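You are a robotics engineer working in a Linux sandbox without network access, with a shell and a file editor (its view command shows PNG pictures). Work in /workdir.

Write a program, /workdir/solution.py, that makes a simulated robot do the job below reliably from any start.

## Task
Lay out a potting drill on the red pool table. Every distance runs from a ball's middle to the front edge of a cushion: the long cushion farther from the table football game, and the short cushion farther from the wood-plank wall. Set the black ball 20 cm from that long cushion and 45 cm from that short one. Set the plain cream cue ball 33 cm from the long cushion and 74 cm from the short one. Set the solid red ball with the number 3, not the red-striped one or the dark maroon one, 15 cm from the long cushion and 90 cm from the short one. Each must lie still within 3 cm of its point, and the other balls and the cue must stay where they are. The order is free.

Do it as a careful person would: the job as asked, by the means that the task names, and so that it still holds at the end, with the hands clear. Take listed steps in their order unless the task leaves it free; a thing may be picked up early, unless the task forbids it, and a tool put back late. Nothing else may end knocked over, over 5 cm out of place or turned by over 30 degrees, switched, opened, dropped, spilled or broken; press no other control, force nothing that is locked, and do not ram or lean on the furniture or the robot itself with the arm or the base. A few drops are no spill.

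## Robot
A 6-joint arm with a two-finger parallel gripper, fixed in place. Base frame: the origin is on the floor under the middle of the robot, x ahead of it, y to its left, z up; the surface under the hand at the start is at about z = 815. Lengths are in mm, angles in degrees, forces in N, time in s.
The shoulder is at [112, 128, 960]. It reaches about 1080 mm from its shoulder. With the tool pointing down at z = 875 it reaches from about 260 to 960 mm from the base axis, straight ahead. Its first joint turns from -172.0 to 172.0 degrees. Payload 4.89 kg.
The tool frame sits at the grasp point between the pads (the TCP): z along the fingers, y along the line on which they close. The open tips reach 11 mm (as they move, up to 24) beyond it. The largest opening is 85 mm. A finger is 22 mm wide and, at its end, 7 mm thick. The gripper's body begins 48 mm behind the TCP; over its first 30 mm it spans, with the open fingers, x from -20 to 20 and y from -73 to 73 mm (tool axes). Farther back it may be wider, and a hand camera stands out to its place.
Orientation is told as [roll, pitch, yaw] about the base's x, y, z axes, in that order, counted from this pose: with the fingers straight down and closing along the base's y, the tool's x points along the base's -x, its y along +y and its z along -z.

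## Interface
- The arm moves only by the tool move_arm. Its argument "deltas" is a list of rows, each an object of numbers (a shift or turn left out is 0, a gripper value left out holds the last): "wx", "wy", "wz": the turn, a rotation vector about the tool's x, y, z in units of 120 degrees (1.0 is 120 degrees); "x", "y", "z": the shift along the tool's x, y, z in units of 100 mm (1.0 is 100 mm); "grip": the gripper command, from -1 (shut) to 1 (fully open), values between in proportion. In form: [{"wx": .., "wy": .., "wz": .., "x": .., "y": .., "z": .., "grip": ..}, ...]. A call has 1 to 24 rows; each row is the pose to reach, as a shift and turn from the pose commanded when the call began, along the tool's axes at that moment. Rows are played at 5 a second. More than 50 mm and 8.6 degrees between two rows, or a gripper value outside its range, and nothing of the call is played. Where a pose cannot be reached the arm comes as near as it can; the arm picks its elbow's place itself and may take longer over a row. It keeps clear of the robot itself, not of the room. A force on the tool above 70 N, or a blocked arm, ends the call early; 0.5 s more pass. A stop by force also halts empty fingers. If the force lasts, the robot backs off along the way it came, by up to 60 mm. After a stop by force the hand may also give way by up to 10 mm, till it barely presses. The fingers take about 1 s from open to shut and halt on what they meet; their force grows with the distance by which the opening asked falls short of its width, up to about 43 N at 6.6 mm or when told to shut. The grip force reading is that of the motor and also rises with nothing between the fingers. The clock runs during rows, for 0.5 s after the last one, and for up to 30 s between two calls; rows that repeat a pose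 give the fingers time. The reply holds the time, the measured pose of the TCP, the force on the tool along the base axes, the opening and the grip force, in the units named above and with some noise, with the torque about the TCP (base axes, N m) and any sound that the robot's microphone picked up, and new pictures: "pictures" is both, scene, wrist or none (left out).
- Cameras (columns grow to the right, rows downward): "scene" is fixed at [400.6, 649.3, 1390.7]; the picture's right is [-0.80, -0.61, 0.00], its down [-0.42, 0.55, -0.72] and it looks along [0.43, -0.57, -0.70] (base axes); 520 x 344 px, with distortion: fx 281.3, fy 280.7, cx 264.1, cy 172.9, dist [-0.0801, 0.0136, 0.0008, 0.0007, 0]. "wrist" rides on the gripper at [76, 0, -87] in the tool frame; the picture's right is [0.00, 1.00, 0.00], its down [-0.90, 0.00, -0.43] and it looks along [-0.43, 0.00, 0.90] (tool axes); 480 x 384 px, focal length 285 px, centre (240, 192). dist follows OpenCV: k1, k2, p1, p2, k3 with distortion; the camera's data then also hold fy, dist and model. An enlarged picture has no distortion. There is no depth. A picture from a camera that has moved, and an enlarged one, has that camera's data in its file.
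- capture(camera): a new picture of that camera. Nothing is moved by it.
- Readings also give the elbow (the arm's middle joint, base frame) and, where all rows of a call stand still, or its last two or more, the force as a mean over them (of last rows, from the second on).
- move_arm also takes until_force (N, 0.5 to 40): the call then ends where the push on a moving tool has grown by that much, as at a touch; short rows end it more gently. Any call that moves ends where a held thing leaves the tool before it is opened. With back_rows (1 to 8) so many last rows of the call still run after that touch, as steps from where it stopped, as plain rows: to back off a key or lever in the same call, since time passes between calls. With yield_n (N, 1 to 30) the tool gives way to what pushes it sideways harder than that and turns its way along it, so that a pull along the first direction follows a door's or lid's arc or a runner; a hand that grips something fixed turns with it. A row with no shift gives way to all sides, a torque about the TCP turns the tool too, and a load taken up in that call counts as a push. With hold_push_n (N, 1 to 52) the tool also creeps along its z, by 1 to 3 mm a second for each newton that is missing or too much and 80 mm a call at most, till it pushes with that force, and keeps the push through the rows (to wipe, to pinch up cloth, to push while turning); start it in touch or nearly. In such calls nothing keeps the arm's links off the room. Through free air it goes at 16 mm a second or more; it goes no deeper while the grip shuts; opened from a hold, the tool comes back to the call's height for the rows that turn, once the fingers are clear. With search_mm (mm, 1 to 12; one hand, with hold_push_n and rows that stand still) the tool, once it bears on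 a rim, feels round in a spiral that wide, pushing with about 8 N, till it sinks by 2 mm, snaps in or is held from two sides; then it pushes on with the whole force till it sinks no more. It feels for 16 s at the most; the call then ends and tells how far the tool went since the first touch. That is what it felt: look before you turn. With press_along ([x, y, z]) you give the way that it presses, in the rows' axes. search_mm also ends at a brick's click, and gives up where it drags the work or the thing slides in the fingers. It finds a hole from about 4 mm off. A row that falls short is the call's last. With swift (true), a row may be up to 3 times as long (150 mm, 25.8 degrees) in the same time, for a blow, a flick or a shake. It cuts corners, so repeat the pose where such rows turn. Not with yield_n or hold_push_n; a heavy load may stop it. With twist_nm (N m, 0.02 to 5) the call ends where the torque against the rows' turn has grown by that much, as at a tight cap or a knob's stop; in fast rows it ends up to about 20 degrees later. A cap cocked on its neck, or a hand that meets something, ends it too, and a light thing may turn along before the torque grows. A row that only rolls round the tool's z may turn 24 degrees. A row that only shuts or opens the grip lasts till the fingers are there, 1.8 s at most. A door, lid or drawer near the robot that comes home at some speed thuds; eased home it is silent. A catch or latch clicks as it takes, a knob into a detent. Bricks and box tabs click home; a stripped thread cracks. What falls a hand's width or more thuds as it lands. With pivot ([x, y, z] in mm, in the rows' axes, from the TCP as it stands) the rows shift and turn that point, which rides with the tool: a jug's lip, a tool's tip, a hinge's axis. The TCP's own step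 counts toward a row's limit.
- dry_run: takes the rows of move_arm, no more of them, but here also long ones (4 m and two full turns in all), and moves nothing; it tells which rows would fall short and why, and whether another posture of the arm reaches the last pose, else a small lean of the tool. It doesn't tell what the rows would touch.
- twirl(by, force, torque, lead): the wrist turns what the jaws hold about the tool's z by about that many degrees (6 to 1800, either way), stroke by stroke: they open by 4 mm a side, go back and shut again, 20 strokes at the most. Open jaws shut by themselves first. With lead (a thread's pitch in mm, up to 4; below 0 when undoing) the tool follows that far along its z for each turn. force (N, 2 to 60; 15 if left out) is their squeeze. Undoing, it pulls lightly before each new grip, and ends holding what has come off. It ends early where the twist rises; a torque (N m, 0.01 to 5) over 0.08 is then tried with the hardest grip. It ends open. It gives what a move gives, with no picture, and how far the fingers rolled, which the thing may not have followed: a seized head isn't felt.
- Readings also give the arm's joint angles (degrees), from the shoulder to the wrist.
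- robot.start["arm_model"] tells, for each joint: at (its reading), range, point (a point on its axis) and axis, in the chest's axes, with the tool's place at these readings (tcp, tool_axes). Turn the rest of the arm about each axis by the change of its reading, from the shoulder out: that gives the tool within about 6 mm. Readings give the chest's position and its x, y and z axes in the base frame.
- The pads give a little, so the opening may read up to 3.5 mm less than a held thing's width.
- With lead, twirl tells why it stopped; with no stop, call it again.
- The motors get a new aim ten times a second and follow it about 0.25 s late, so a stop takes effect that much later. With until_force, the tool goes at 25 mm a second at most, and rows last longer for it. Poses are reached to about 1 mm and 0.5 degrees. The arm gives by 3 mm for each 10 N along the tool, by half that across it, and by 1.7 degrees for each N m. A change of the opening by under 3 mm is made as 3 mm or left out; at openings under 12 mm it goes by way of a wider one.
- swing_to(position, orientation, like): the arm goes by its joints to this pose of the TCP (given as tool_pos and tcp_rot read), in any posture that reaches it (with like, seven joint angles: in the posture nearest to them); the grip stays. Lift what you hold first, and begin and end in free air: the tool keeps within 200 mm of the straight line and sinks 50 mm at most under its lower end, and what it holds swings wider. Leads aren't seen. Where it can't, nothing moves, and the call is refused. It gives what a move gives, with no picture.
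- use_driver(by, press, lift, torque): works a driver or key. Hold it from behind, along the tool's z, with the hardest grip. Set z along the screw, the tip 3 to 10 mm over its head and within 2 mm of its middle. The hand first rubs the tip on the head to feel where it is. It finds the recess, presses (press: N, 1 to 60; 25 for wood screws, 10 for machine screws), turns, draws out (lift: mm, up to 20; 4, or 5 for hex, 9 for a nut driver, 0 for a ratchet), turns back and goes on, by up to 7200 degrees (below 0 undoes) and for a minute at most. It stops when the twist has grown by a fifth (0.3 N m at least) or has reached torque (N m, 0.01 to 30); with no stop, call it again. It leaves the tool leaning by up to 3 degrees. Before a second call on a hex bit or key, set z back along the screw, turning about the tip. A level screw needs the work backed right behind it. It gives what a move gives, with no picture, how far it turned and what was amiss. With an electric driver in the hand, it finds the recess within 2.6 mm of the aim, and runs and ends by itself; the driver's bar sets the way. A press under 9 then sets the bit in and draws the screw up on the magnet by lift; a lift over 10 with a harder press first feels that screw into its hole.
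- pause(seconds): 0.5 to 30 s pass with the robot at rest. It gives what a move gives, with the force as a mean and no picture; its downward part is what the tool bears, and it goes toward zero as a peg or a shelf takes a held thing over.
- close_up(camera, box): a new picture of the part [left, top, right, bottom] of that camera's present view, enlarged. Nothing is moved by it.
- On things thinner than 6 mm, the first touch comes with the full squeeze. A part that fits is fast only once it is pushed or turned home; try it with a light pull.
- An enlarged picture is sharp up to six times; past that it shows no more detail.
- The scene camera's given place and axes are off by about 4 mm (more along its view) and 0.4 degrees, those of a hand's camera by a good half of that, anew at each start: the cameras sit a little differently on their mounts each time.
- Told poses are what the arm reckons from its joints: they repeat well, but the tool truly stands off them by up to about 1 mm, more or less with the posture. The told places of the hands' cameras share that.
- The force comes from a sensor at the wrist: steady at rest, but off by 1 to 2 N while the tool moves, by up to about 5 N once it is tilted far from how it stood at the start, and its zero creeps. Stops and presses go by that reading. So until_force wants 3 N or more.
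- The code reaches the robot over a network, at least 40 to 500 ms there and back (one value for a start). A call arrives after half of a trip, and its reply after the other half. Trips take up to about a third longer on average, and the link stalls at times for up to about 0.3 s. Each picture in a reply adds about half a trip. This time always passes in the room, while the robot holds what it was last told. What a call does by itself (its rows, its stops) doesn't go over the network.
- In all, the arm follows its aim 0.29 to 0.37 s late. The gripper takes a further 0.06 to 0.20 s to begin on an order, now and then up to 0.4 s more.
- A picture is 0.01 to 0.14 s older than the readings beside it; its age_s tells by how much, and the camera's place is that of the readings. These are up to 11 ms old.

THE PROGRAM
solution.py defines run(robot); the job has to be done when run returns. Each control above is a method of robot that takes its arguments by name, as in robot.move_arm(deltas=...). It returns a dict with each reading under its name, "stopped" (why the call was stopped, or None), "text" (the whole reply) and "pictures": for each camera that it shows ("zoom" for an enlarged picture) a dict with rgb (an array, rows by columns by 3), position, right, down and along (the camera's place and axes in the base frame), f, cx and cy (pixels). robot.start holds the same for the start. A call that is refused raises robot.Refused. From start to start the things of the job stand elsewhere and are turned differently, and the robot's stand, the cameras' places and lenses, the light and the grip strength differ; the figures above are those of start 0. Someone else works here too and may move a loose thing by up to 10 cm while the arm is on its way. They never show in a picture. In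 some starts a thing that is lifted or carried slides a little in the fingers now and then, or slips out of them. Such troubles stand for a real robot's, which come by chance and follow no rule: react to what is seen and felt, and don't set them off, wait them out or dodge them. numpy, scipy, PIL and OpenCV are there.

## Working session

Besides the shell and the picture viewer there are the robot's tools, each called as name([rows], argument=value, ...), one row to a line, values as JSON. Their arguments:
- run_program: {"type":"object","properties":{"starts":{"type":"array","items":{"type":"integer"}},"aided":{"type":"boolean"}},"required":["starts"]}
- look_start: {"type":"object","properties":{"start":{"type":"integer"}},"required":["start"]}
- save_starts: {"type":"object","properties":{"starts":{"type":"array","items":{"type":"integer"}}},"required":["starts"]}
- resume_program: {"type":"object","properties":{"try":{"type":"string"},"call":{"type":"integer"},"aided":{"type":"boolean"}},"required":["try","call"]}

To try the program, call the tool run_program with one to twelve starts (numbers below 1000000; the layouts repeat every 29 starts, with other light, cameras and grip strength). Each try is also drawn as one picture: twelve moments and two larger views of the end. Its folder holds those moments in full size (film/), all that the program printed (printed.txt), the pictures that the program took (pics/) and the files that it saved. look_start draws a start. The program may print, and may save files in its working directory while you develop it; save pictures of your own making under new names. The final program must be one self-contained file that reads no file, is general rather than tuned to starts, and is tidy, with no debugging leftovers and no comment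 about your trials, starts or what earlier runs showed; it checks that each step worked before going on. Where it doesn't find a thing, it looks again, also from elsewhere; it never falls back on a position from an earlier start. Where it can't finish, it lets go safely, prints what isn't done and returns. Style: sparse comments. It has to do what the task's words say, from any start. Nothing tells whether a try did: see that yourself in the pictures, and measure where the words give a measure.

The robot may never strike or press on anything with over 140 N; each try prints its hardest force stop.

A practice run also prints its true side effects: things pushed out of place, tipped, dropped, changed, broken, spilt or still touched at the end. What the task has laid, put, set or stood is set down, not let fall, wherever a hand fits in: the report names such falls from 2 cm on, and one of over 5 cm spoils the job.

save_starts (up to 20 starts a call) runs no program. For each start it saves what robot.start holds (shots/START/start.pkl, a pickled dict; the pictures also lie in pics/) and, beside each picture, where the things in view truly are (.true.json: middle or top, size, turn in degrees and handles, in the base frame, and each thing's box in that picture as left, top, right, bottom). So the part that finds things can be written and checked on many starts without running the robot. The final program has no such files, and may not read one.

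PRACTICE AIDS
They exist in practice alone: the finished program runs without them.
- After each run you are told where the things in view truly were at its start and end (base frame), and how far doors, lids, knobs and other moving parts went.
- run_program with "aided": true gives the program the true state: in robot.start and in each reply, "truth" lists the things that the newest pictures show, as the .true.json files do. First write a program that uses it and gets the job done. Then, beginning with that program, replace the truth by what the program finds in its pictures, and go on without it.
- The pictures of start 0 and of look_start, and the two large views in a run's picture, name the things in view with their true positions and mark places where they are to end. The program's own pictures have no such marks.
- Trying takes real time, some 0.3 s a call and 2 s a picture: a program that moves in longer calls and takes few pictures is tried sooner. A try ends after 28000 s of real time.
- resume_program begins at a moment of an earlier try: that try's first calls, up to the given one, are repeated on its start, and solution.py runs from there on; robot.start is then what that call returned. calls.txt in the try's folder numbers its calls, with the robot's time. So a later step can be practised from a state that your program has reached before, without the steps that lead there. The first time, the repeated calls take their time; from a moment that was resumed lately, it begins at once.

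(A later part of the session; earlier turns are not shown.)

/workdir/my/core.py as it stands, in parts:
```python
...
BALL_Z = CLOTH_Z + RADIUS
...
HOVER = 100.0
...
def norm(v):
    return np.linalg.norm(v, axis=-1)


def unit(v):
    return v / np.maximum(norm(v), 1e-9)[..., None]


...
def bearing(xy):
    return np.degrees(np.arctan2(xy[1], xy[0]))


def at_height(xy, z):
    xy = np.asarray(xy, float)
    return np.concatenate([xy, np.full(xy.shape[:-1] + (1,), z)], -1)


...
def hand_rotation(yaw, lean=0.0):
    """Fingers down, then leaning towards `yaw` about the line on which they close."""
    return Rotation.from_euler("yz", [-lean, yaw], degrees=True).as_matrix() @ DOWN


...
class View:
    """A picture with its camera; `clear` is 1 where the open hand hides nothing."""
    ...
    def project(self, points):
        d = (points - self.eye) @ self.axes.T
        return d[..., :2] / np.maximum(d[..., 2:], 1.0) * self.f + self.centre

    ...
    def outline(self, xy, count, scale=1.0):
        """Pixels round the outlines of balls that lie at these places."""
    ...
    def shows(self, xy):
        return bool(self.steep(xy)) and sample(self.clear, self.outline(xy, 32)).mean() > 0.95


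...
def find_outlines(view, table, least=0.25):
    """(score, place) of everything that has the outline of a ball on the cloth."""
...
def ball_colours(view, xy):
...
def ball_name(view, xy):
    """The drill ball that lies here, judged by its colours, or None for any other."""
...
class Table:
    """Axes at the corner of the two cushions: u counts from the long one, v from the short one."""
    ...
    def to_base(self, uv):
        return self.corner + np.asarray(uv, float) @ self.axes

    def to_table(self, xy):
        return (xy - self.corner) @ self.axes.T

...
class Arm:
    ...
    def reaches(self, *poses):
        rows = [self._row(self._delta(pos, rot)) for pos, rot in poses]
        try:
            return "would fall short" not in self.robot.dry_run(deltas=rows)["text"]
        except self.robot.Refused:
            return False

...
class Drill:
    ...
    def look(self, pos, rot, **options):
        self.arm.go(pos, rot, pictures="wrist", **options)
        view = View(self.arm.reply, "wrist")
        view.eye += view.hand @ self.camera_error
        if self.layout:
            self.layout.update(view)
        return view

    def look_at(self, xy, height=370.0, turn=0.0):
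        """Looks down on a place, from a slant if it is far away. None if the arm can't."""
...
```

run_program(starts=[1,8], aided=true)

```text
start 1: the program ran to its end; ended at 832 s after 525 calls; force stops 0; side effects: none; picture: runs/006_start1/film.png
truly, at the start (base frame, mm): number eight ball middle [522.0, -110.0, 844.0], turned 74.0 degrees; pool table top [905.0, -484.0, 815.0], turned 180.0 degrees; cue ball middle [770.0, -440.0, 844.0], turned 180.0 degrees; number three ball middle [845.0, 235.0, 844.0], turned -133.0 degrees
truly, at the end (base frame, mm): number eight ball middle [522.0, -110.0, 844.0], turned 74.0 degrees; pool table top [905.0, -484.0, 815.0], turned 180.0 degrees; cue ball middle [741.0, -239.0, 844.0], turned -168.0 degrees; number three ball middle [561.0, -398.0, 844.0], turned -139.0 degrees
-0.2, -35.3] w 56.7 22.7 F [0.3, 0.4, -1.1] 19  
498 777.9 [562.1, -398.2, 844.2] [-0.2, -0.2, -35.3] w 56.7 22.1 F [1.0, -0.2, 1.2] 12  stopped in row 11: the force on the tool changed by as much as was asked; the commanded pose now lies on the row's line, as far along as the tool got
499 782.5 [561.4, -398.2, 844.2] [0.2, 0.1, -35.3] w 85.3 0.1 F [0.2, 0.3, 0.8] 12  
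500 784.9 [561.3, -397.7, 923.6] [0.2, 0.1, -35.3] w 85.3 0.1 F [0.6, 0.1, 0.1] 8  
502 786.8 [560.3, -396.7, 1046.5] [-0.1, -0.1, -35.2] w 85.3 0.0 F [1.1, 0.1, -0.5] 5 PIC 
504 789.7 [720.5, -230.9, 1126.2] [-0.1, 0.3, -17.9] w 85.3 0.1 F [0.7, -0.1, 0.0] 8 PIC 
506 792.7 [768.1, -439.8, 943.7] [0.1, -0.4, -29.8] w 85.3 0.1 F [0.9, 0.3, 1.4] 9 PIC 
## hover_over ('cue ball', Ball(xy=array([ 771.06315999, -440.14474991]), name='cue ball', score=np.float64(0.9725673553017131)), np.float64(160.66656327125077))
## plan_carry [[771.0, -440.0, 862.0], [771.0, -440.0, 862.0], [756.0, -339.0, 862.0], [742.0, -238.0, 862.0], [742.0, -238.0, 862.0]]
509 795.2 [771.4, -440.2, 903.4] [-0.1, 0.0, -29.8] w 85.3 0.1 F [0.1, 0.5, 0.7] 5  
510 798.8 [771.4, -440.3, 843.7] [-0.1, 0.0, -29.8] w 85.3 0.1 F [0.1, 0.3, 1.2] 14 PIC 
511 803.4 [771.4, -440.3, 844.1] [-0.1, 0.0, -29.8] w 56.7 22.4 F [0.2, 0.4, 1.6] 12  
512 804.8 [770.6, -440.0, 860.6] [0.3, 0.3, -29.8] w 56.7 22.5 F [0.4, 0.3, -1.3] 3  
513 808.0 [756.2, -339.0, 861.5] [0.0, -0.1, -24.1] w 56.7 22.4 F [0.5, -0.5, -0.9] 12  
514 811.2 [742.1, -238.3, 861.0] [0.1, 0.0, -17.7] w 56.7 22.3 F [0.6, 0.1, -0.8] 12  
515 813.9 [742.2, -238.6, 844.0] [0.1, 0.0, -17.7] w 56.7 22.7 F [0.7, 0.0, 0.8] 11  stopped in row 10: the force on the tool changed by as much as was asked; the commanded pose now lies on the row's line, as far along as the tool got
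516 818.3 [741.6, -238.3, 843.7] [0.1, 0.0, -17.7] w 85.3 0.0 F [0.7, 0.0, 1.2] 12  
517 820.7 [741.5, -238.1, 924.0] [0.1, 0.0, -17.7] w 85.3 0.0 F [-0.1, 0.0, 0.8] 8  
519 822.7 [740.0, -237.1, 1046.1] [-0.1, -0.1, -17.7] w 85.3 0.1 F [0.2, 0.7, 0.4] 5 PIC 
521 825.4 [607.0, -184.1, 1167.2] [0.0, 0.1, -17.1] w 85.3 0.1 F [0.4, 0.4, 0.2] 7 PIC 
523 828.3 [588.7, 50.1, 1125.8] [-0.3, 0.2, 4.9] w 85.3 0.1 F [0.2, 0.6, 0.8] 8 PIC 
525 832.1 [542.1, -385.4, 1124.7] [0.5, 0.0, -35.5] w 85.3 0.0 F [0.3, 0.4, 0.4] 12 PIC 
## inspect (False, [('black ball', inf), ('red 3', 1.2), ('cue ball', 4.7)])
Not done: the black ball is not at its point.
The red 3 lies 1 mm from its point.
The cue ball lies 5 mm from its point.

start 8: the program ran to its end; ended at 823 s after 587 calls; force stops 0; side effects: none; picture: runs/006_start8/film.png
truly, at the start (base frame, mm): number eight ball middle [747.0, -115.0, 844.0], turned 90.0 degrees; pool table top [1005.0, -534.0, 815.0], turned 180.0 degrees; cue ball middle [870.0, -490.0, 844.0], turned 180.0 degrees; number three ball middle [945.0, 185.0, 844.0], turned -133.0 degrees
truly, at the end (base frame, mm): number eight ball middle [747.0, -115.0, 844.0], turned 90.0 degrees; pool table top [1005.0, -534.0, 815.0], turned 180.0 degrees; cue ball middle [838.0, -284.0, 844.0], turned -169.0 degrees; number three ball middle [658.0, -443.0, 844.0], turned -112.0 degrees; number six ball middle [973.0, 136.0, 844.0], turned -68.0 degrees; number seven ball middle [1002.0, 86.0, 844.0], turned -44.0 degrees; number twelve ball middle [1030.0, 37.0, 844.0], turned 29.0 degrees
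6.7 28.9 F [-0.5, 1.6, -1.7] 24  
558 768.9 [656.9, -442.9, 861.0] [0.1, 0.2, -34.1] w 56.7 29.2 F [-0.7, 0.5, -1.5] 18  
559 771.5 [658.1, -443.6, 844.1] [0.1, 0.1, -34.1] w 56.7 29.0 F [-1.3, -0.8, 1.3] 11  stopped in row 10: the force on the tool changed by as much as was asked; the commanded pose now lies on the row's line, as far along as the tool got
560 776.1 [657.2, -442.9, 844.1] [0.1, 0.1, -34.1] w 85.2 0.1 F [-0.4, -0.4, 0.0] 12  
561 778.5 [657.5, -443.0, 923.1] [0.1, 0.1, -34.1] w 85.2 0.0 F [-0.3, 0.8, 0.2] 8  
563 780.4 [655.5, -442.2, 1046.6] [0.1, 0.1, -34.1] w 85.2 0.1 F [-0.2, 0.4, -0.8] 5 PIC 
565 783.4 [813.7, -275.0, 1126.6] [-0.1, 0.0, -18.5] w 85.2 0.1 F [0.7, 0.7, 0.7] 8 PIC 
569 786.9 [849.4, -478.2, 940.0] [0.0, -16.0, -29.1] w 85.2 0.1 F [0.3, 1.1, 0.5] 9 PIC 
## hover_over ('cue ball', Ball(xy=array([ 868.73379487, -490.40631976]), name='cue ball', score=np.float64(0.9700562964307808)), np.float64(170.91617576071008))
## plan_carry [[869.0, -490.0, 862.0], [869.0, -490.0, 862.0], [853.0, -387.0, 862.0], [837.0, -284.0, 862.0], [837.0, -284.0, 862.0]]
573 789.5 [854.6, -481.8, 900.6] [0.0, -16.0, -29.6] w 85.2 0.1 F [1.1, 1.2, 0.7] 5  
574 793.1 [869.1, -490.2, 844.7] [0.0, -16.0, -29.5] w 85.2 0.0 F [0.9, 0.8, 0.9] 14 PIC 
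575 797.4 [868.9, -490.2, 845.0] [0.0, -16.0, -29.1] w 56.7 30.0 F [1.1, 0.2, 3.2] 12  
576 798.7 [868.9, -490.4, 861.2] [0.0, -16.0, -29.6] w 56.7 29.2 F [0.9, 0.7, -1.2] 3  
577 801.9 [852.1, -387.6, 861.2] [0.1, -8.2, -24.2] w 56.7 29.9 F [1.0, -0.1, -1.6] 12  
578 805.1 [837.2, -283.5, 861.3] [0.0, 0.0, -18.9] w 56.7 29.7 F [-0.4, 0.5, -0.9] 12  
579 807.9 [837.5, -283.7, 845.1] [0.0, -0.1, -18.9] w 56.7 29.7 F [0.6, -0.1, 0.3] 12  stopped in row 11: the force on the tool changed by as much as was asked; the commanded pose now lies on the row's line, as far along as the tool got
580 812.3 [837.5, -283.7, 845.0] [0.0, -0.1, -18.9] w 85.2 0.1 F [0.6, 0.0, 0.0] 12  
581 814.7 [837.7, -283.9, 923.2] [0.0, -0.1, -18.9] w 85.2 0.0 F [-0.5, 0.7, -1.0] 8  
583 816.6 [836.7, -282.5, 1047.0] [0.0, -0.1, -18.9] w 85.2 0.0 F [-1.1, 0.3, -0.5] 5 PIC 
585 819.5 [701.4, -230.6, 1166.9] [-0.2, 0.4, -17.9] w 85.2 0.1 F [-0.4, 0.9, 0.7] 7 PIC 
587 822.5 [685.0, 6.3, 1127.0] [-0.1, -0.2, 0.3] w 85.2 0.0 F [-0.7, 0.1, 1.0] 8 PIC 
## inspect (False, [('black ball', inf), ('red 3', 1.7), ('cue ball', 3.4)])
Not done: the black ball is not at its point.
The red 3 lies 2 mm from its point.
The cue ball lies 3 mm from its point.
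```

```bash
cd /workdir; head -c 2500 runs/006_start1/printed.txt; grep -E '##|ball:|3:' runs/006_start*/printed.txt | cut -c1-600 | head -40; cat > my/feat.py <<'EOF'
import pickle,sys,glob,collections
sys.path.insert(0,'my')
from core import *
import core
def truth_table(r):
    T={t['name']:t for t in r['truth']}
    if 'pool table' in T:
        tx,ty,_=T['pool table']['top']; return Table((tx-497,ty+987),0)
    c=np.array(T['cue ball']['centre'][:2])+(408-770,453+490); return Table(c,0)
out=[]
for f in sys.argv[1:]:
    L=pickle.load(open(f+'/log.pkl','rb'))
    tb=truth_table(L[0][2])
    rack={}
    seenposes=set()
    for i,(n,kw,r) in enumerate(L):
        if 'wrist' not in r.get('pictures',{}): continue
        key=tuple(np.round(np.array(r['tool_pos'])/15))+tuple(np.round(np.array(r['tcp_rot'])/5))
        if key in seenposes: continue
        seenposes.add(key)
        v=View(r,'wrist')
        for s,xy in find_outlines(v,tb):
            t=[t for t in r['truth'] if 'centre' in t and norm(np.array(t['centre'][:2])-xy)<20]
            name=t[0]['name'].split()[-2] if t else '?'
            u=v.project(at_height(xy,BALL_Z)); o=v.outline(xy,8); rad=np.abs(o-u).max()*1.3
            crop=cv2.resize(cv2.getRectSubPix(r['pictures']['wrist']['rgb'],(int(2*rad),int(2*rad)),tuple(map(float,u))),(80,80))
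            out.append(dict(run=f,i=i,name=name,score=s,uv=tb.to_table(xy),whole=v.shows(xy),h=v.eye[2]-BALL_Z,col=ball_colours(v,xy),crop=crop,said=ball_name(v,xy),slope=norm(xy-v.eye[:2])/(v.eye[2]-BALL_Z)))
    pickle.dump([o for o in out if o['run']==f],open(f+'/feat.pkl','wb'))
print(collections.Counter((o['name'],o['said']) for o in out if o['whole'] and o['score']>0.4))
EOF
python3 my/feat.py runs/006_start1 runs/006_start8
```

```text
2 5.1 [440.7, 371.2, 1127.4] [0.1, 0.0, 39.8] w 85.3 0.0 F [0.3, -0.1, 0.0] 21 PIC 
5 6.8 [444.4, 342.7, 1126.2] [0.1, -0.1, 38.1] w 85.3 0.1 F [-0.3, 1.2, -0.2] 2 PIC 
7 9.9 [434.6, 7.3, 1127.2] [-0.1, -0.2, 0.7] w 85.3 0.0 F [-0.4, 0.6, 0.4] 10 PIC 
9 13.1 [437.3, -329.0, 1127.4] [-0.1, -0.1, -36.7] w 85.3 0.1 F [0.2, 1.0, 0.2] 10 PIC 
11 16.3 [439.1, -672.6, 1125.7] [-0.4, 0.2, -57.0] w 85.3 0.0 F [0.4, 0.6, 0.7] 10 PIC 
15 19.1 [604.1, -605.6, 1151.9] [0.3, -15.9, -45.2] w 85.3 0.1 F [0.1, 1.8, 0.6] 7 PIC 
17 22.1 [674.5, -334.4, 1126.3] [-0.2, -0.1, -26.3] w 85.3 0.0 F [-0.5, 0.0, 0.2] 9 PIC 
19 25.3 [675.2, 5.2, 1126.6] [0.1, -0.1, 0.2] w 85.3 0.1 F [0.1, 0.6, 0.5] 10 PIC 
21 28.5 [679.3, 345.3, 1126.3] [-0.1, 0.0, 27.2] w 85.3 0.0 F [-0.9, -0.1, -0.6] 10 PIC 
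25 31.1 [824.9, 308.2, 1150.6] [0.1, -16.0, 20.5] w 85.3 0.0 F [-0.4, 1.1, 0.7] 6 PIC 
28 34.5 [868.2, 3.3, 1137.8] [-0.2, -8.2, 0.1] w 85.3 0.0 F [-0.3, 0.9, 0.3] 10 PIC 
32 38.1 [818.5, -303.8, 1150.7] [-0.1, -15.6, -20.2] w 85.3 0.0 F [0.2, 1.1, 0.7] 10 PIC 
34 41.8 [521.1, -110.5, 942.8] [0.4, 0.1, -67.1] w 85.3 0.0 F [0.6, -0.2, 0.1] 12 PIC 
35 46.2 [519.8, -112.3, 943.4] [0.0, -0.1, 42.7] w 85.3 0.1 F [-0.7, 0.3, 0.1] 16 PIC 
## calibrate [-0.7 -1.2  0. ]
## measure_table (array([411.4, 501.8]), np.float64(360.02), [('black ball', [520.0, -109.0], 0.78), ('cue ball', [774.0, -439.0], 0.98), (None, [930.0, 86.0], 0.69), (None, [873.0, 182.0], 0.66), (None, [902.0, 134.0], 0.62), (None, [962.0, 37.0], 0.59), (None, [1015.0, 134.0], 0.57), ('red 3', [846.0, 232.0], 0.5), (None, [902.0, 233.0], 0.47), (None, [960.0, 135.0], 0.44), (None, [961.0, 236.0], 0.5), (None, [1074.0, 237.0], 0.51)])
37 49.4 [588.6, 51.0, 1125.5] [-0.3, 0.1, 4.9] w 85.3 0.1 F [0.0, 0.0, 0.2] 8 PIC 
39 52.1 [498.4, -104.9, 1126.3] [-0.1, 0.1, -11.6] w 85.3 0.0 F [0.2, 1.0, 0.4] 7 PIC 
41 54.8 [516.4, -111.1, 1056.5] [0.1, 0.0, 28.1] w 85.3 0.1 F [-0.2, 0.6, 0.8] 7 PIC 
43 57.2 [428.5, 2.1, 1126.5] [0.3, -0.2, -0.1] w 85.3 0.2 F [0.4, 0.3, -0.4] 6 PIC 
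45 60.0 [668.8, 2.7, 1126.2] [0.0, 0.0, 0.5] w 85.3 0.0 F [0.0, 0.1, 0.4] 8 PIC 
47 63.7 [432.5, -333.6, 1128.0] [-0.2, -0.2, -37.8] w 85.3 0.1 F [0.5, 1.0, -0.2] 12 PIC 
49 66.4 [671.0, -337.3, 1125.5] [-0.1, 0.1, -26.9] w 85.3 0.1 F [-0.6, 0.4, 0.8] 8 PIC 
52 69.9 [860.3, 2.2, 1139.1] [0.0, -7.7, 0.1] w 85.3 0.1 F [-0.1, 0.7, 1.4] 11 PIC 
54 74.3 [432.9, 335.8, 1125.4] [0.0, -0.2, 38.0] w 85.3 0.1 F [0.1, -0.1, -0.4] 15 PIC 
58 79.4 [815.4, -303.3, 1151.4] [0.2, -16.2, -runs/006_start1/printed.txt:## calibrate [-0.7 -1.2  0. ]
runs/006_start1/printed.txt:## measure_table (array([411.4, 501.8]), np.float64(360.02), [('black ball', [520.0, -109.0], 0.78), ('cue ball', [774.0, -439.0], 0.98), (None, [930.0, 86.0], 0.69), (None, [873.0, 182.0], 0.66), (None, [902.0, 134.0], 0.62), (None, [962.0, 37.0], 0.59), (None, [1015.0, 134.0], 0.57), ('red 3', [846.0, 232.0], 0.5), (None, [902.0, 233.0], 0.47), (None, [960.0, 135.0], 0.44), (None, [961.0, 236.0], 0.5), (None, [1074.0, 237.0], 0.51)])
runs/006_start1/printed.txt:black ball: the black ball was not found
runs/006_start1/printed.txt:black ball: the black ball was not found
runs/006_start1/printed.txt:black ball: the black ball was not found
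runs/006_start1/printed.txt:black ball: the black ball was not found
runs/006_start1/printed.txt:black ball: the black ball was not found
runs/006_start1/printed.txt:black ball: the black ball was not found
runs/006_start1/printed.txt:black ball: the black ball was not found
runs/006_start1/printed.txt:## hover_over ('red 3', Ball(xy=array([844.92407759, 235.22831855]), name='red 3', score=np.float64(0.7777762696324538)), np.float64(8.61869362755828))
runs/006_start1/printed.txt:## plan_carry [[845.0, 235.0, 862.0], [784.0, 270.0, 862.0], [748.0, 236.0, 862.0], [562.0, -398.0, 862.0], [562.0, -398.0, 862.0]]
runs/006_start1/printed.txt:## hover_over ('cue ball', Ball(xy=array([ 771.06315999, -440.14474991]), name='cue ball', score=np.float64(0.9725673553017131)), np.float64(160.66656327125077))
runs/006_start1/printed.txt:## plan_carry [[771.0, -440.0, 862.0], [771.0, -440.0, 862.0], [756.0, -339.0, 862.0], [742.0, -238.0, 862.0], [742.0, -238.0, 862.0]]
runs/006_start1/printed.txt:## inspect (False, [('black ball', inf), ('red 3', 1.2), ('cue ball', 4.7)])
runs/006_start8/printed.txt:## calibrate [-2.   0.7  0. ]
runs/006_start8/printed.txt:## measure_table (array([508. , 456.7]), np.float64(-0.07), [('black ball', [744.0, -116.0], 0.85), ('cue ball', [864.0, -490.0], 0.97), (None, [1025.0, 36.0], 0.7), (None, [967.0, 135.0], 0.68), (None, [997.0, 86.0], 0.57), ('red 3', [938.0, 185.0], 0.56), (None, [1059.0, -14.0], 0.54), (None, [1114.0, 85.0], 0.53), (None, [1173.0, 182.0], 0.45), (None, [995.0, 182.0], 0.46)])
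runs/006_start8/printed.txt:black ball: the black ball was not found
runs/006_start8/printed.txt:black ball: the black ball was not found
runs/006_start8/printed.txt:black ball: the black ball was not found
runs/006_start8/printed.txt:black ball: the black ball was not found
runs/006_start8/printed.txt:black ball: the black ball was not found
runs/006_start8/printed.txt:black ball: the black ball was not found
runs/006_start8/printed.txt:black ball: the black ball was not found
runs/006_start8/printed.txt:## hover_over ('red 3', Ball(xy=array([943.6108077 , 185.25306932]), name='red 3', score=np.float64(0.7766721311276704)), np.float64(11.048005386208906))
runs/006_start8/printed.txt:## plan_carry [[944.0, 185.0, 862.0], [883.0, 220.0, 862.0], [620.0, -37.0, 862.0], [657.0, -444.0, 862.0], [657.0, -444.0, 862.0]]
runs/006_start8/printed.txt:## hover_over ('cue ball', Ball(xy=array([ 868.73379487, -490.40631976]), name='cue ball', score=np.float64(0.9700562964307808)), np.float64(170.91617576071008))
runs/006_start8/printed.txt:## plan_carry [[869.0, -490.0, 862.0], [869.0, -490.0, 862.0], [853.0, -387.0, 862.0], [837.0, -284.0, 862.0], [837.0, -284.0, 862.0]]
runs/006_start8/printed.txt:## inspect (False, [('black ball', inf), ('red 3', 1.7), ('cue ball', 3.4)])
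Counter({('cue', 'cue ball'): 30, ('three', 'red 3'): 27, ('twelve', None): 20, ('six', None): 20, ('eight', None): 19, ('?', None): 14, ('fifteen', None): 14, ('eleven', None): 14, ('seven', None): 12, ('one', None): 11, ('five', None): 9, ('fourteen', None): 7, ('nine', None): 6, ('cue', None): 5, ('eight', 'black ball'): 5, ('thirteen', None): 3, ('four', None): 3, ('ten', None): 2, ('three', None): 1, ('two', None): 1})
```

```bash
cd /workdir; cat > my/show.py <<'EOF'
import pickle,sys,glob,numpy as np,cv2
O=[o for f in glob.glob('runs/*/feat.pkl') for o in pickle.load(open(f,'rb'))]
O=[o for o in O if o['whole'] and o['score']>0.4]
O.sort(key=lambda o:(o['name'],o['run'],o['h']))
ims=[]
for o in O:
    im=np.zeros((100,80,3),np.uint8); im[:80]=o['crop']
    cv2.putText(im,f"{o['name'][:5]} {str(o['said'])[:3]}",(0,89),0,0.35,(255,255,255)); cv2.putText(im,f"{o['h']:.0f} {o['score']:.2f}",(0,98),0,0.35,(255,255,255))
    ims.append(im)
    if o['name'] in('eight','four','cue','three','seven'):
        r,g,b=o['col'].T
        print(o['name'],o['said'],o['run'][-3:],round(o['h']),np.percentile(o['col'],[25,50,75],axis=0).round(2).tolist())
while len(ims)%22: ims.append(ims[0]*0)
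cv2.imwrite('my/crops.png',np.vstack([np.hstack(ims[i:i+22]) for i in range(0,len(ims),22)])[...,::-1])
EOF
python3 my/show.py | awk 'NR%2==0'
```

```text
cue cue ball rt1 187 [[0.88, 0.6, 0.35], [0.93, 0.67, 0.41], [1.0, 0.78, 0.53]]
cue cue ball rt1 290 [[1.12, 0.82, 0.47], [1.15, 0.92, 0.6], [1.16, 1.04, 0.75]]
cue cue ball rt1 291 [[1.05, 0.71, 0.4], [1.1, 0.85, 0.53], [1.11, 0.97, 0.67]]
cue cue ball rt1 291 [[1.04, 0.69, 0.39], [1.1, 0.85, 0.52], [1.11, 0.98, 0.68]]
cue cue ball rt1 370 [[1.06, 0.68, 0.38], [1.14, 0.87, 0.53], [1.14, 0.99, 0.69]]
cue cue ball rt1 370 [[1.11, 0.77, 0.45], [1.14, 0.91, 0.58], [1.15, 1.04, 0.74]]
cue None rt1 371 [[1.0, 0.6, 0.34], [1.15, 0.83, 0.5], [1.16, 0.97, 0.66]]
cue cue ball rt1 372 [[1.02, 0.67, 0.37], [1.09, 0.83, 0.51], [1.11, 0.97, 0.67]]
cue cue ball rt1 372 [[1.03, 0.69, 0.39], [1.1, 0.84, 0.52], [1.11, 0.98, 0.68]]
cue cue ball rt8 64 [[0.58, 0.35, 0.2], [0.68, 0.38, 0.23], [0.75, 0.43, 0.27]]
cue cue ball rt8 290 [[1.0, 0.66, 0.38], [1.11, 0.83, 0.52], [1.13, 0.96, 0.68]]
cue cue ball rt8 291 [[1.0, 0.61, 0.33], [1.12, 0.79, 0.47], [1.15, 0.92, 0.62]]
cue cue ball rt8 291 [[1.13, 0.72, 0.4], [1.18, 0.88, 0.53], [1.18, 1.02, 0.7]]
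cue cue ball rt8 369 [[1.06, 0.7, 0.4], [1.12, 0.84, 0.52], [1.13, 0.95, 0.67]]
cue cue ball rt8 370 [[1.09, 0.73, 0.43], [1.13, 0.86, 0.55], [1.13, 0.99, 0.71]]
cue None rt8 371 [[1.0, 0.59, 0.33], [1.15, 0.79, 0.46], [1.18, 0.93, 0.63]]
cue cue ball rt8 371 [[1.09, 0.73, 0.42], [1.13, 0.87, 0.55], [1.14, 0.99, 0.71]]
eight black ball rt1 187 [[0.19, 0.11, 0.09], [0.24, 0.14, 0.12], [0.34, 0.22, 0.2]]
eight None rt1 290 [[0.19, 0.09, 0.07], [0.25, 0.16, 0.13], [0.37, 0.25, 0.22]]
eight None rt1 370 [[0.2, 0.1, 0.08], [0.25, 0.15, 0.13], [0.35, 0.24, 0.2]]
eight None rt1 371 [[0.21, 0.1, 0.08], [0.27, 0.18, 0.15], [0.42, 0.28, 0.24]]
eight None rt1 372 [[0.18, 0.08, 0.06], [0.23, 0.14, 0.12], [0.33, 0.22, 0.2]]
eight black ball rt8 187 [[0.16, 0.09, 0.07], [0.22, 0.13, 0.11], [0.27, 0.19, 0.17]]
eight None rt8 289 [[0.2, 0.09, 0.07], [0.25, 0.14, 0.12], [0.33, 0.24, 0.21]]
eight None rt8 301 [[0.19, 0.1, 0.07], [0.24, 0.14, 0.12], [0.32, 0.22, 0.19]]
eight None rt8 370 [[0.21, 0.11, 0.08], [0.27, 0.16, 0.13], [0.38, 0.26, 0.22]]
eight black ball rt8 370 [[0.18, 0.08, 0.07], [0.23, 0.13, 0.11], [0.29, 0.21, 0.19]]
eight None rt8 371 [[0.18, 0.09, 0.07], [0.24, 0.13, 0.11], [0.32, 0.22, 0.19]]
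eight None rt8 372 [[0.21, 0.1, 0.08], [0.26, 0.15, 0.13], [0.34, 0.23, 0.2]]
four None rt1 290 [[0.18, 0.1, 0.17], [0.26, 0.17, 0.28], [0.36, 0.25, 0.37]]
four None rt1 370 [[0.33, 0.16, 0.26], [0.41, 0.23, 0.36], [0.52, 0.35, 0.46]]
seven None rt1 368 [[0.47, 0.15, 0.09], [0.67, 0.24, 0.18], [0.77, 0.41, 0.29]]
seven None rt1 370 [[0.46, 0.14, 0.09], [0.67, 0.24, 0.19], [0.78, 0.41, 0.29]]
seven None rt1 370 [[0.52, 0.15, 0.09], [0.59, 0.21, 0.16], [0.69, 0.33, 0.26]]
seven None rt1 372 [[0.52, 0.15, 0.09], [0.6, 0.21, 0.16], [0.69, 0.33, 0.27]]
seven None rt8 369 [[0.51, 0.13, 0.09], [0.59, 0.21, 0.16], [0.69, 0.36, 0.28]]
seven None rt8 371 [[0.52, 0.14, 0.09], [0.6, 0.22, 0.17], [0.7, 0.37, 0.28]]
three red 3 rt1 188 [[0.82, 0.12, 0.07], [0.85, 0.18, 0.14], [0.99, 0.27, 0.22]]
three red 3 rt1 290 [[1.01, 0.14, 0.05], [1.06, 0.23, 0.15], [1.08, 0.34, 0.28]]
three red 3 rt1 368 [[1.16, 0.15, 0.05], [1.27, 0.23, 0.14], [1.33, 0.37, 0.28]]
three red 3 rt1 370 [[1.17, 0.16, 0.06], [1.26, 0.24, 0.15], [1.32, 0.37, 0.28]]
three red 3 rt1 370 [[1.06, 0.14, 0.05], [1.19, 0.22, 0.13], [1.23, 0.36, 0.29]]
three red 3 rt1 372 [[0.91, 0.12, 0.04], [1.07, 0.2, 0.12], [1.13, 0.29, 0.22]]
three red 3 rt8 76 [[0.58, 0.06, 0.02], [0.67, 0.08, 0.04], [0.72, 0.15, 0.12]]
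three red 3 rt8 290 [[0.99, 0.13, 0.04], [1.13, 0.19, 0.11], [1.19, 0.3, 0.22]]
three red 3 rt8 291 [[0.99, 0.12, 0.04], [1.07, 0.18, 0.11], [1.11, 0.31, 0.24]]
three red 3 rt8 368 [[1.09, 0.13, 0.04], [1.2, 0.2, 0.12], [1.26, 0.33, 0.26]]
three red 3 rt8 370 [[0.85, 0.1, 0.03], [1.05, 0.17, 0.1], [1.14, 0.28, 0.21]]
three red 3 rt8 371 [[0.92, 0.12, 0.03], [1.13, 0.19, 0.1], [1.21, 0.3, 0.22]]
three red 3 rt8 371 [[1.09, 0.13, 0.04], [1.2, 0.21, 0.13], [1.26, 0.34, 0.27]]
three red 3 rt8 411 [[0.96, 0.14, 0.06], [1.08, 0.23, 0.16], [1.13, 0.38, 0.32]]
```

View /workdir/my/crops.png

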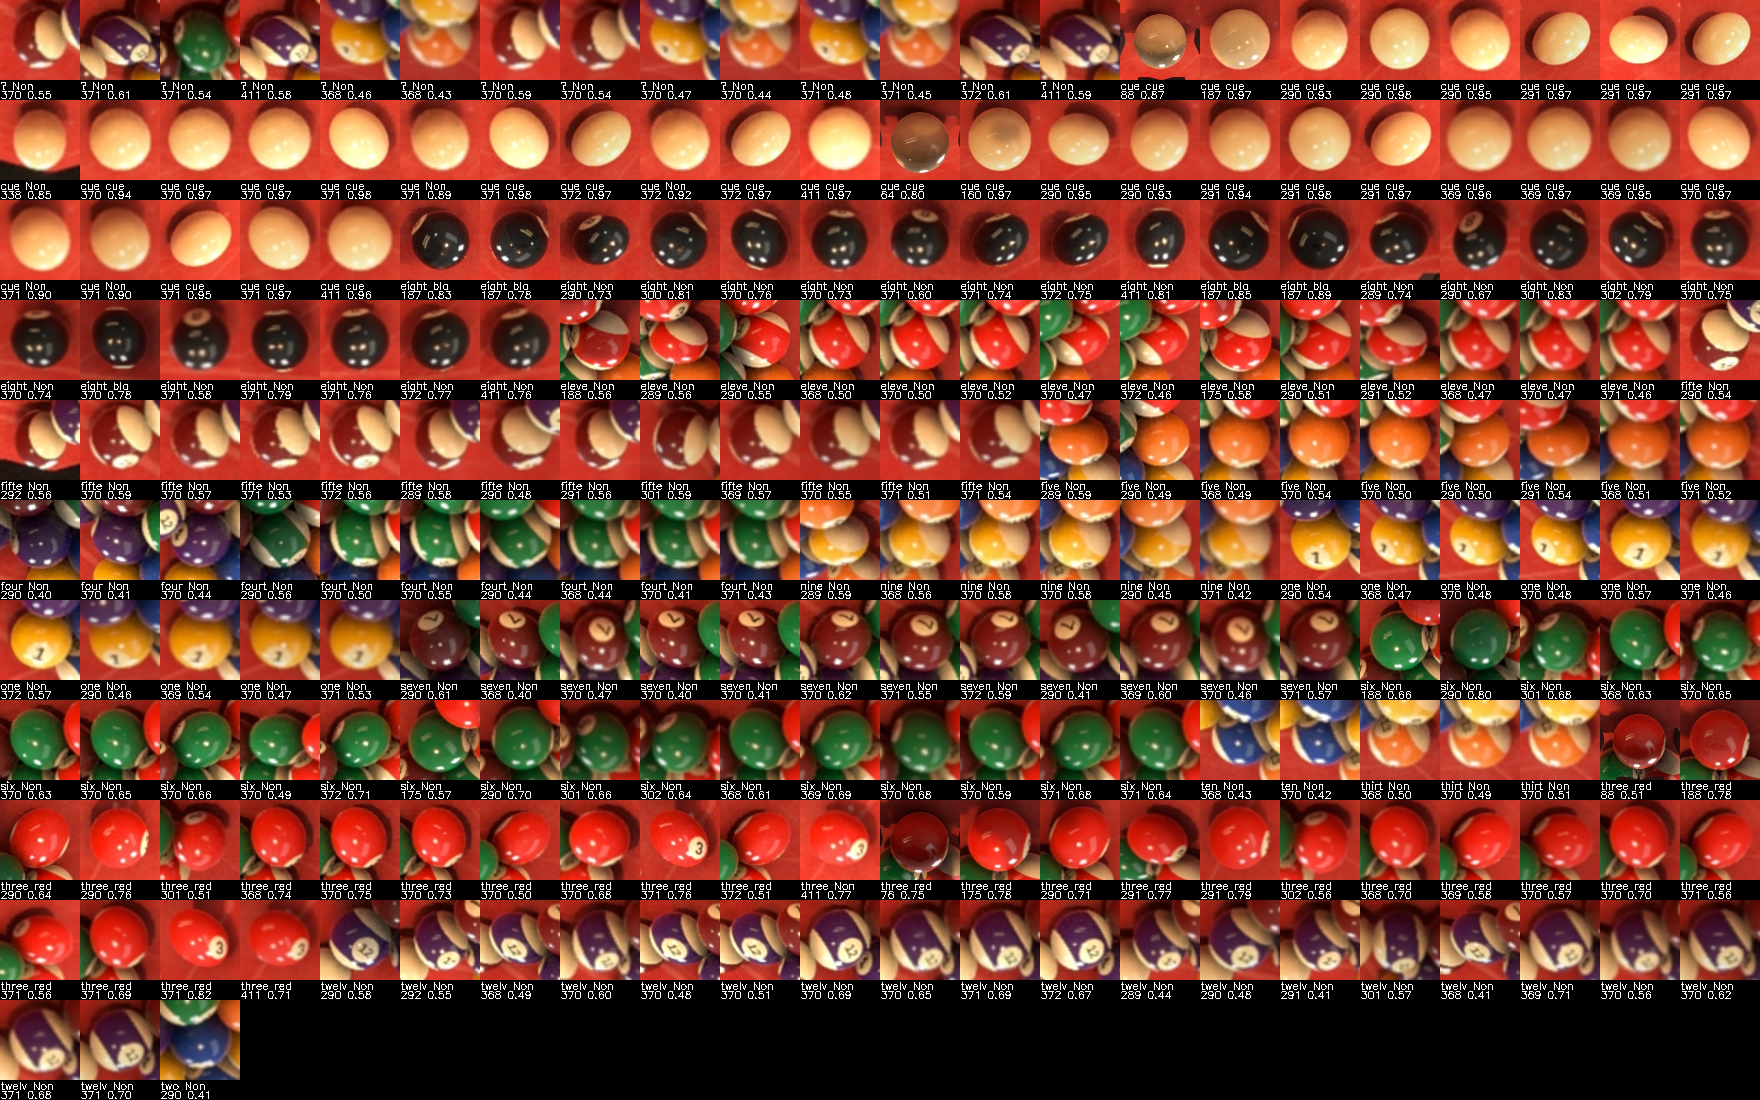

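```bash
cd /workdir; cat my/core.py my/dev_tail.py > solution.py; cat >> solution.py <<'EOF'


def _run(robot):
    d = Drill(robot)
    T = {t['name']: t for t in robot.start['truth']}
    cue = np.array(T['cue ball']['centre'][:2]); black = np.array(T['number eight ball']['centre'][:2])
    tb = Table(cue + (408 - 770, 453 + 490), 0)
    rng = np.random.default_rng(int(abs(black.sum())))
    three = tb.to_base((437, 268))
    for xy, h in ((tb.to_base((280, 500)), 370), (tb.to_base((280, 150)), 370), (tb.to_base((520, 150)), 370), (tb.to_base((520, 500)), 370), (tb.to_base((520, 330)), 280)):
        d.look_at(xy, h, rng.uniform(-20, 20))
    for xy in (three, three + (57, 0), three + (57, -99), three + (114, -198), cue, black):
        for lean in (0, 8, 16, 24, 32, 40):
            rot = hand_rotation(bearing(xy) + rng.uniform(-45, 45), lean)
            pos = at_height(xy, BALL_Z) - HOVER * rot[:, 2]
            if d.arm.reaches((pos + at_height(20 * unit(xy), 0), rot)):
                d.look(pos, rot)
                break
    d.look_at(tb.to_base((280, 850)))
EOF
```

```text
(no output)
```

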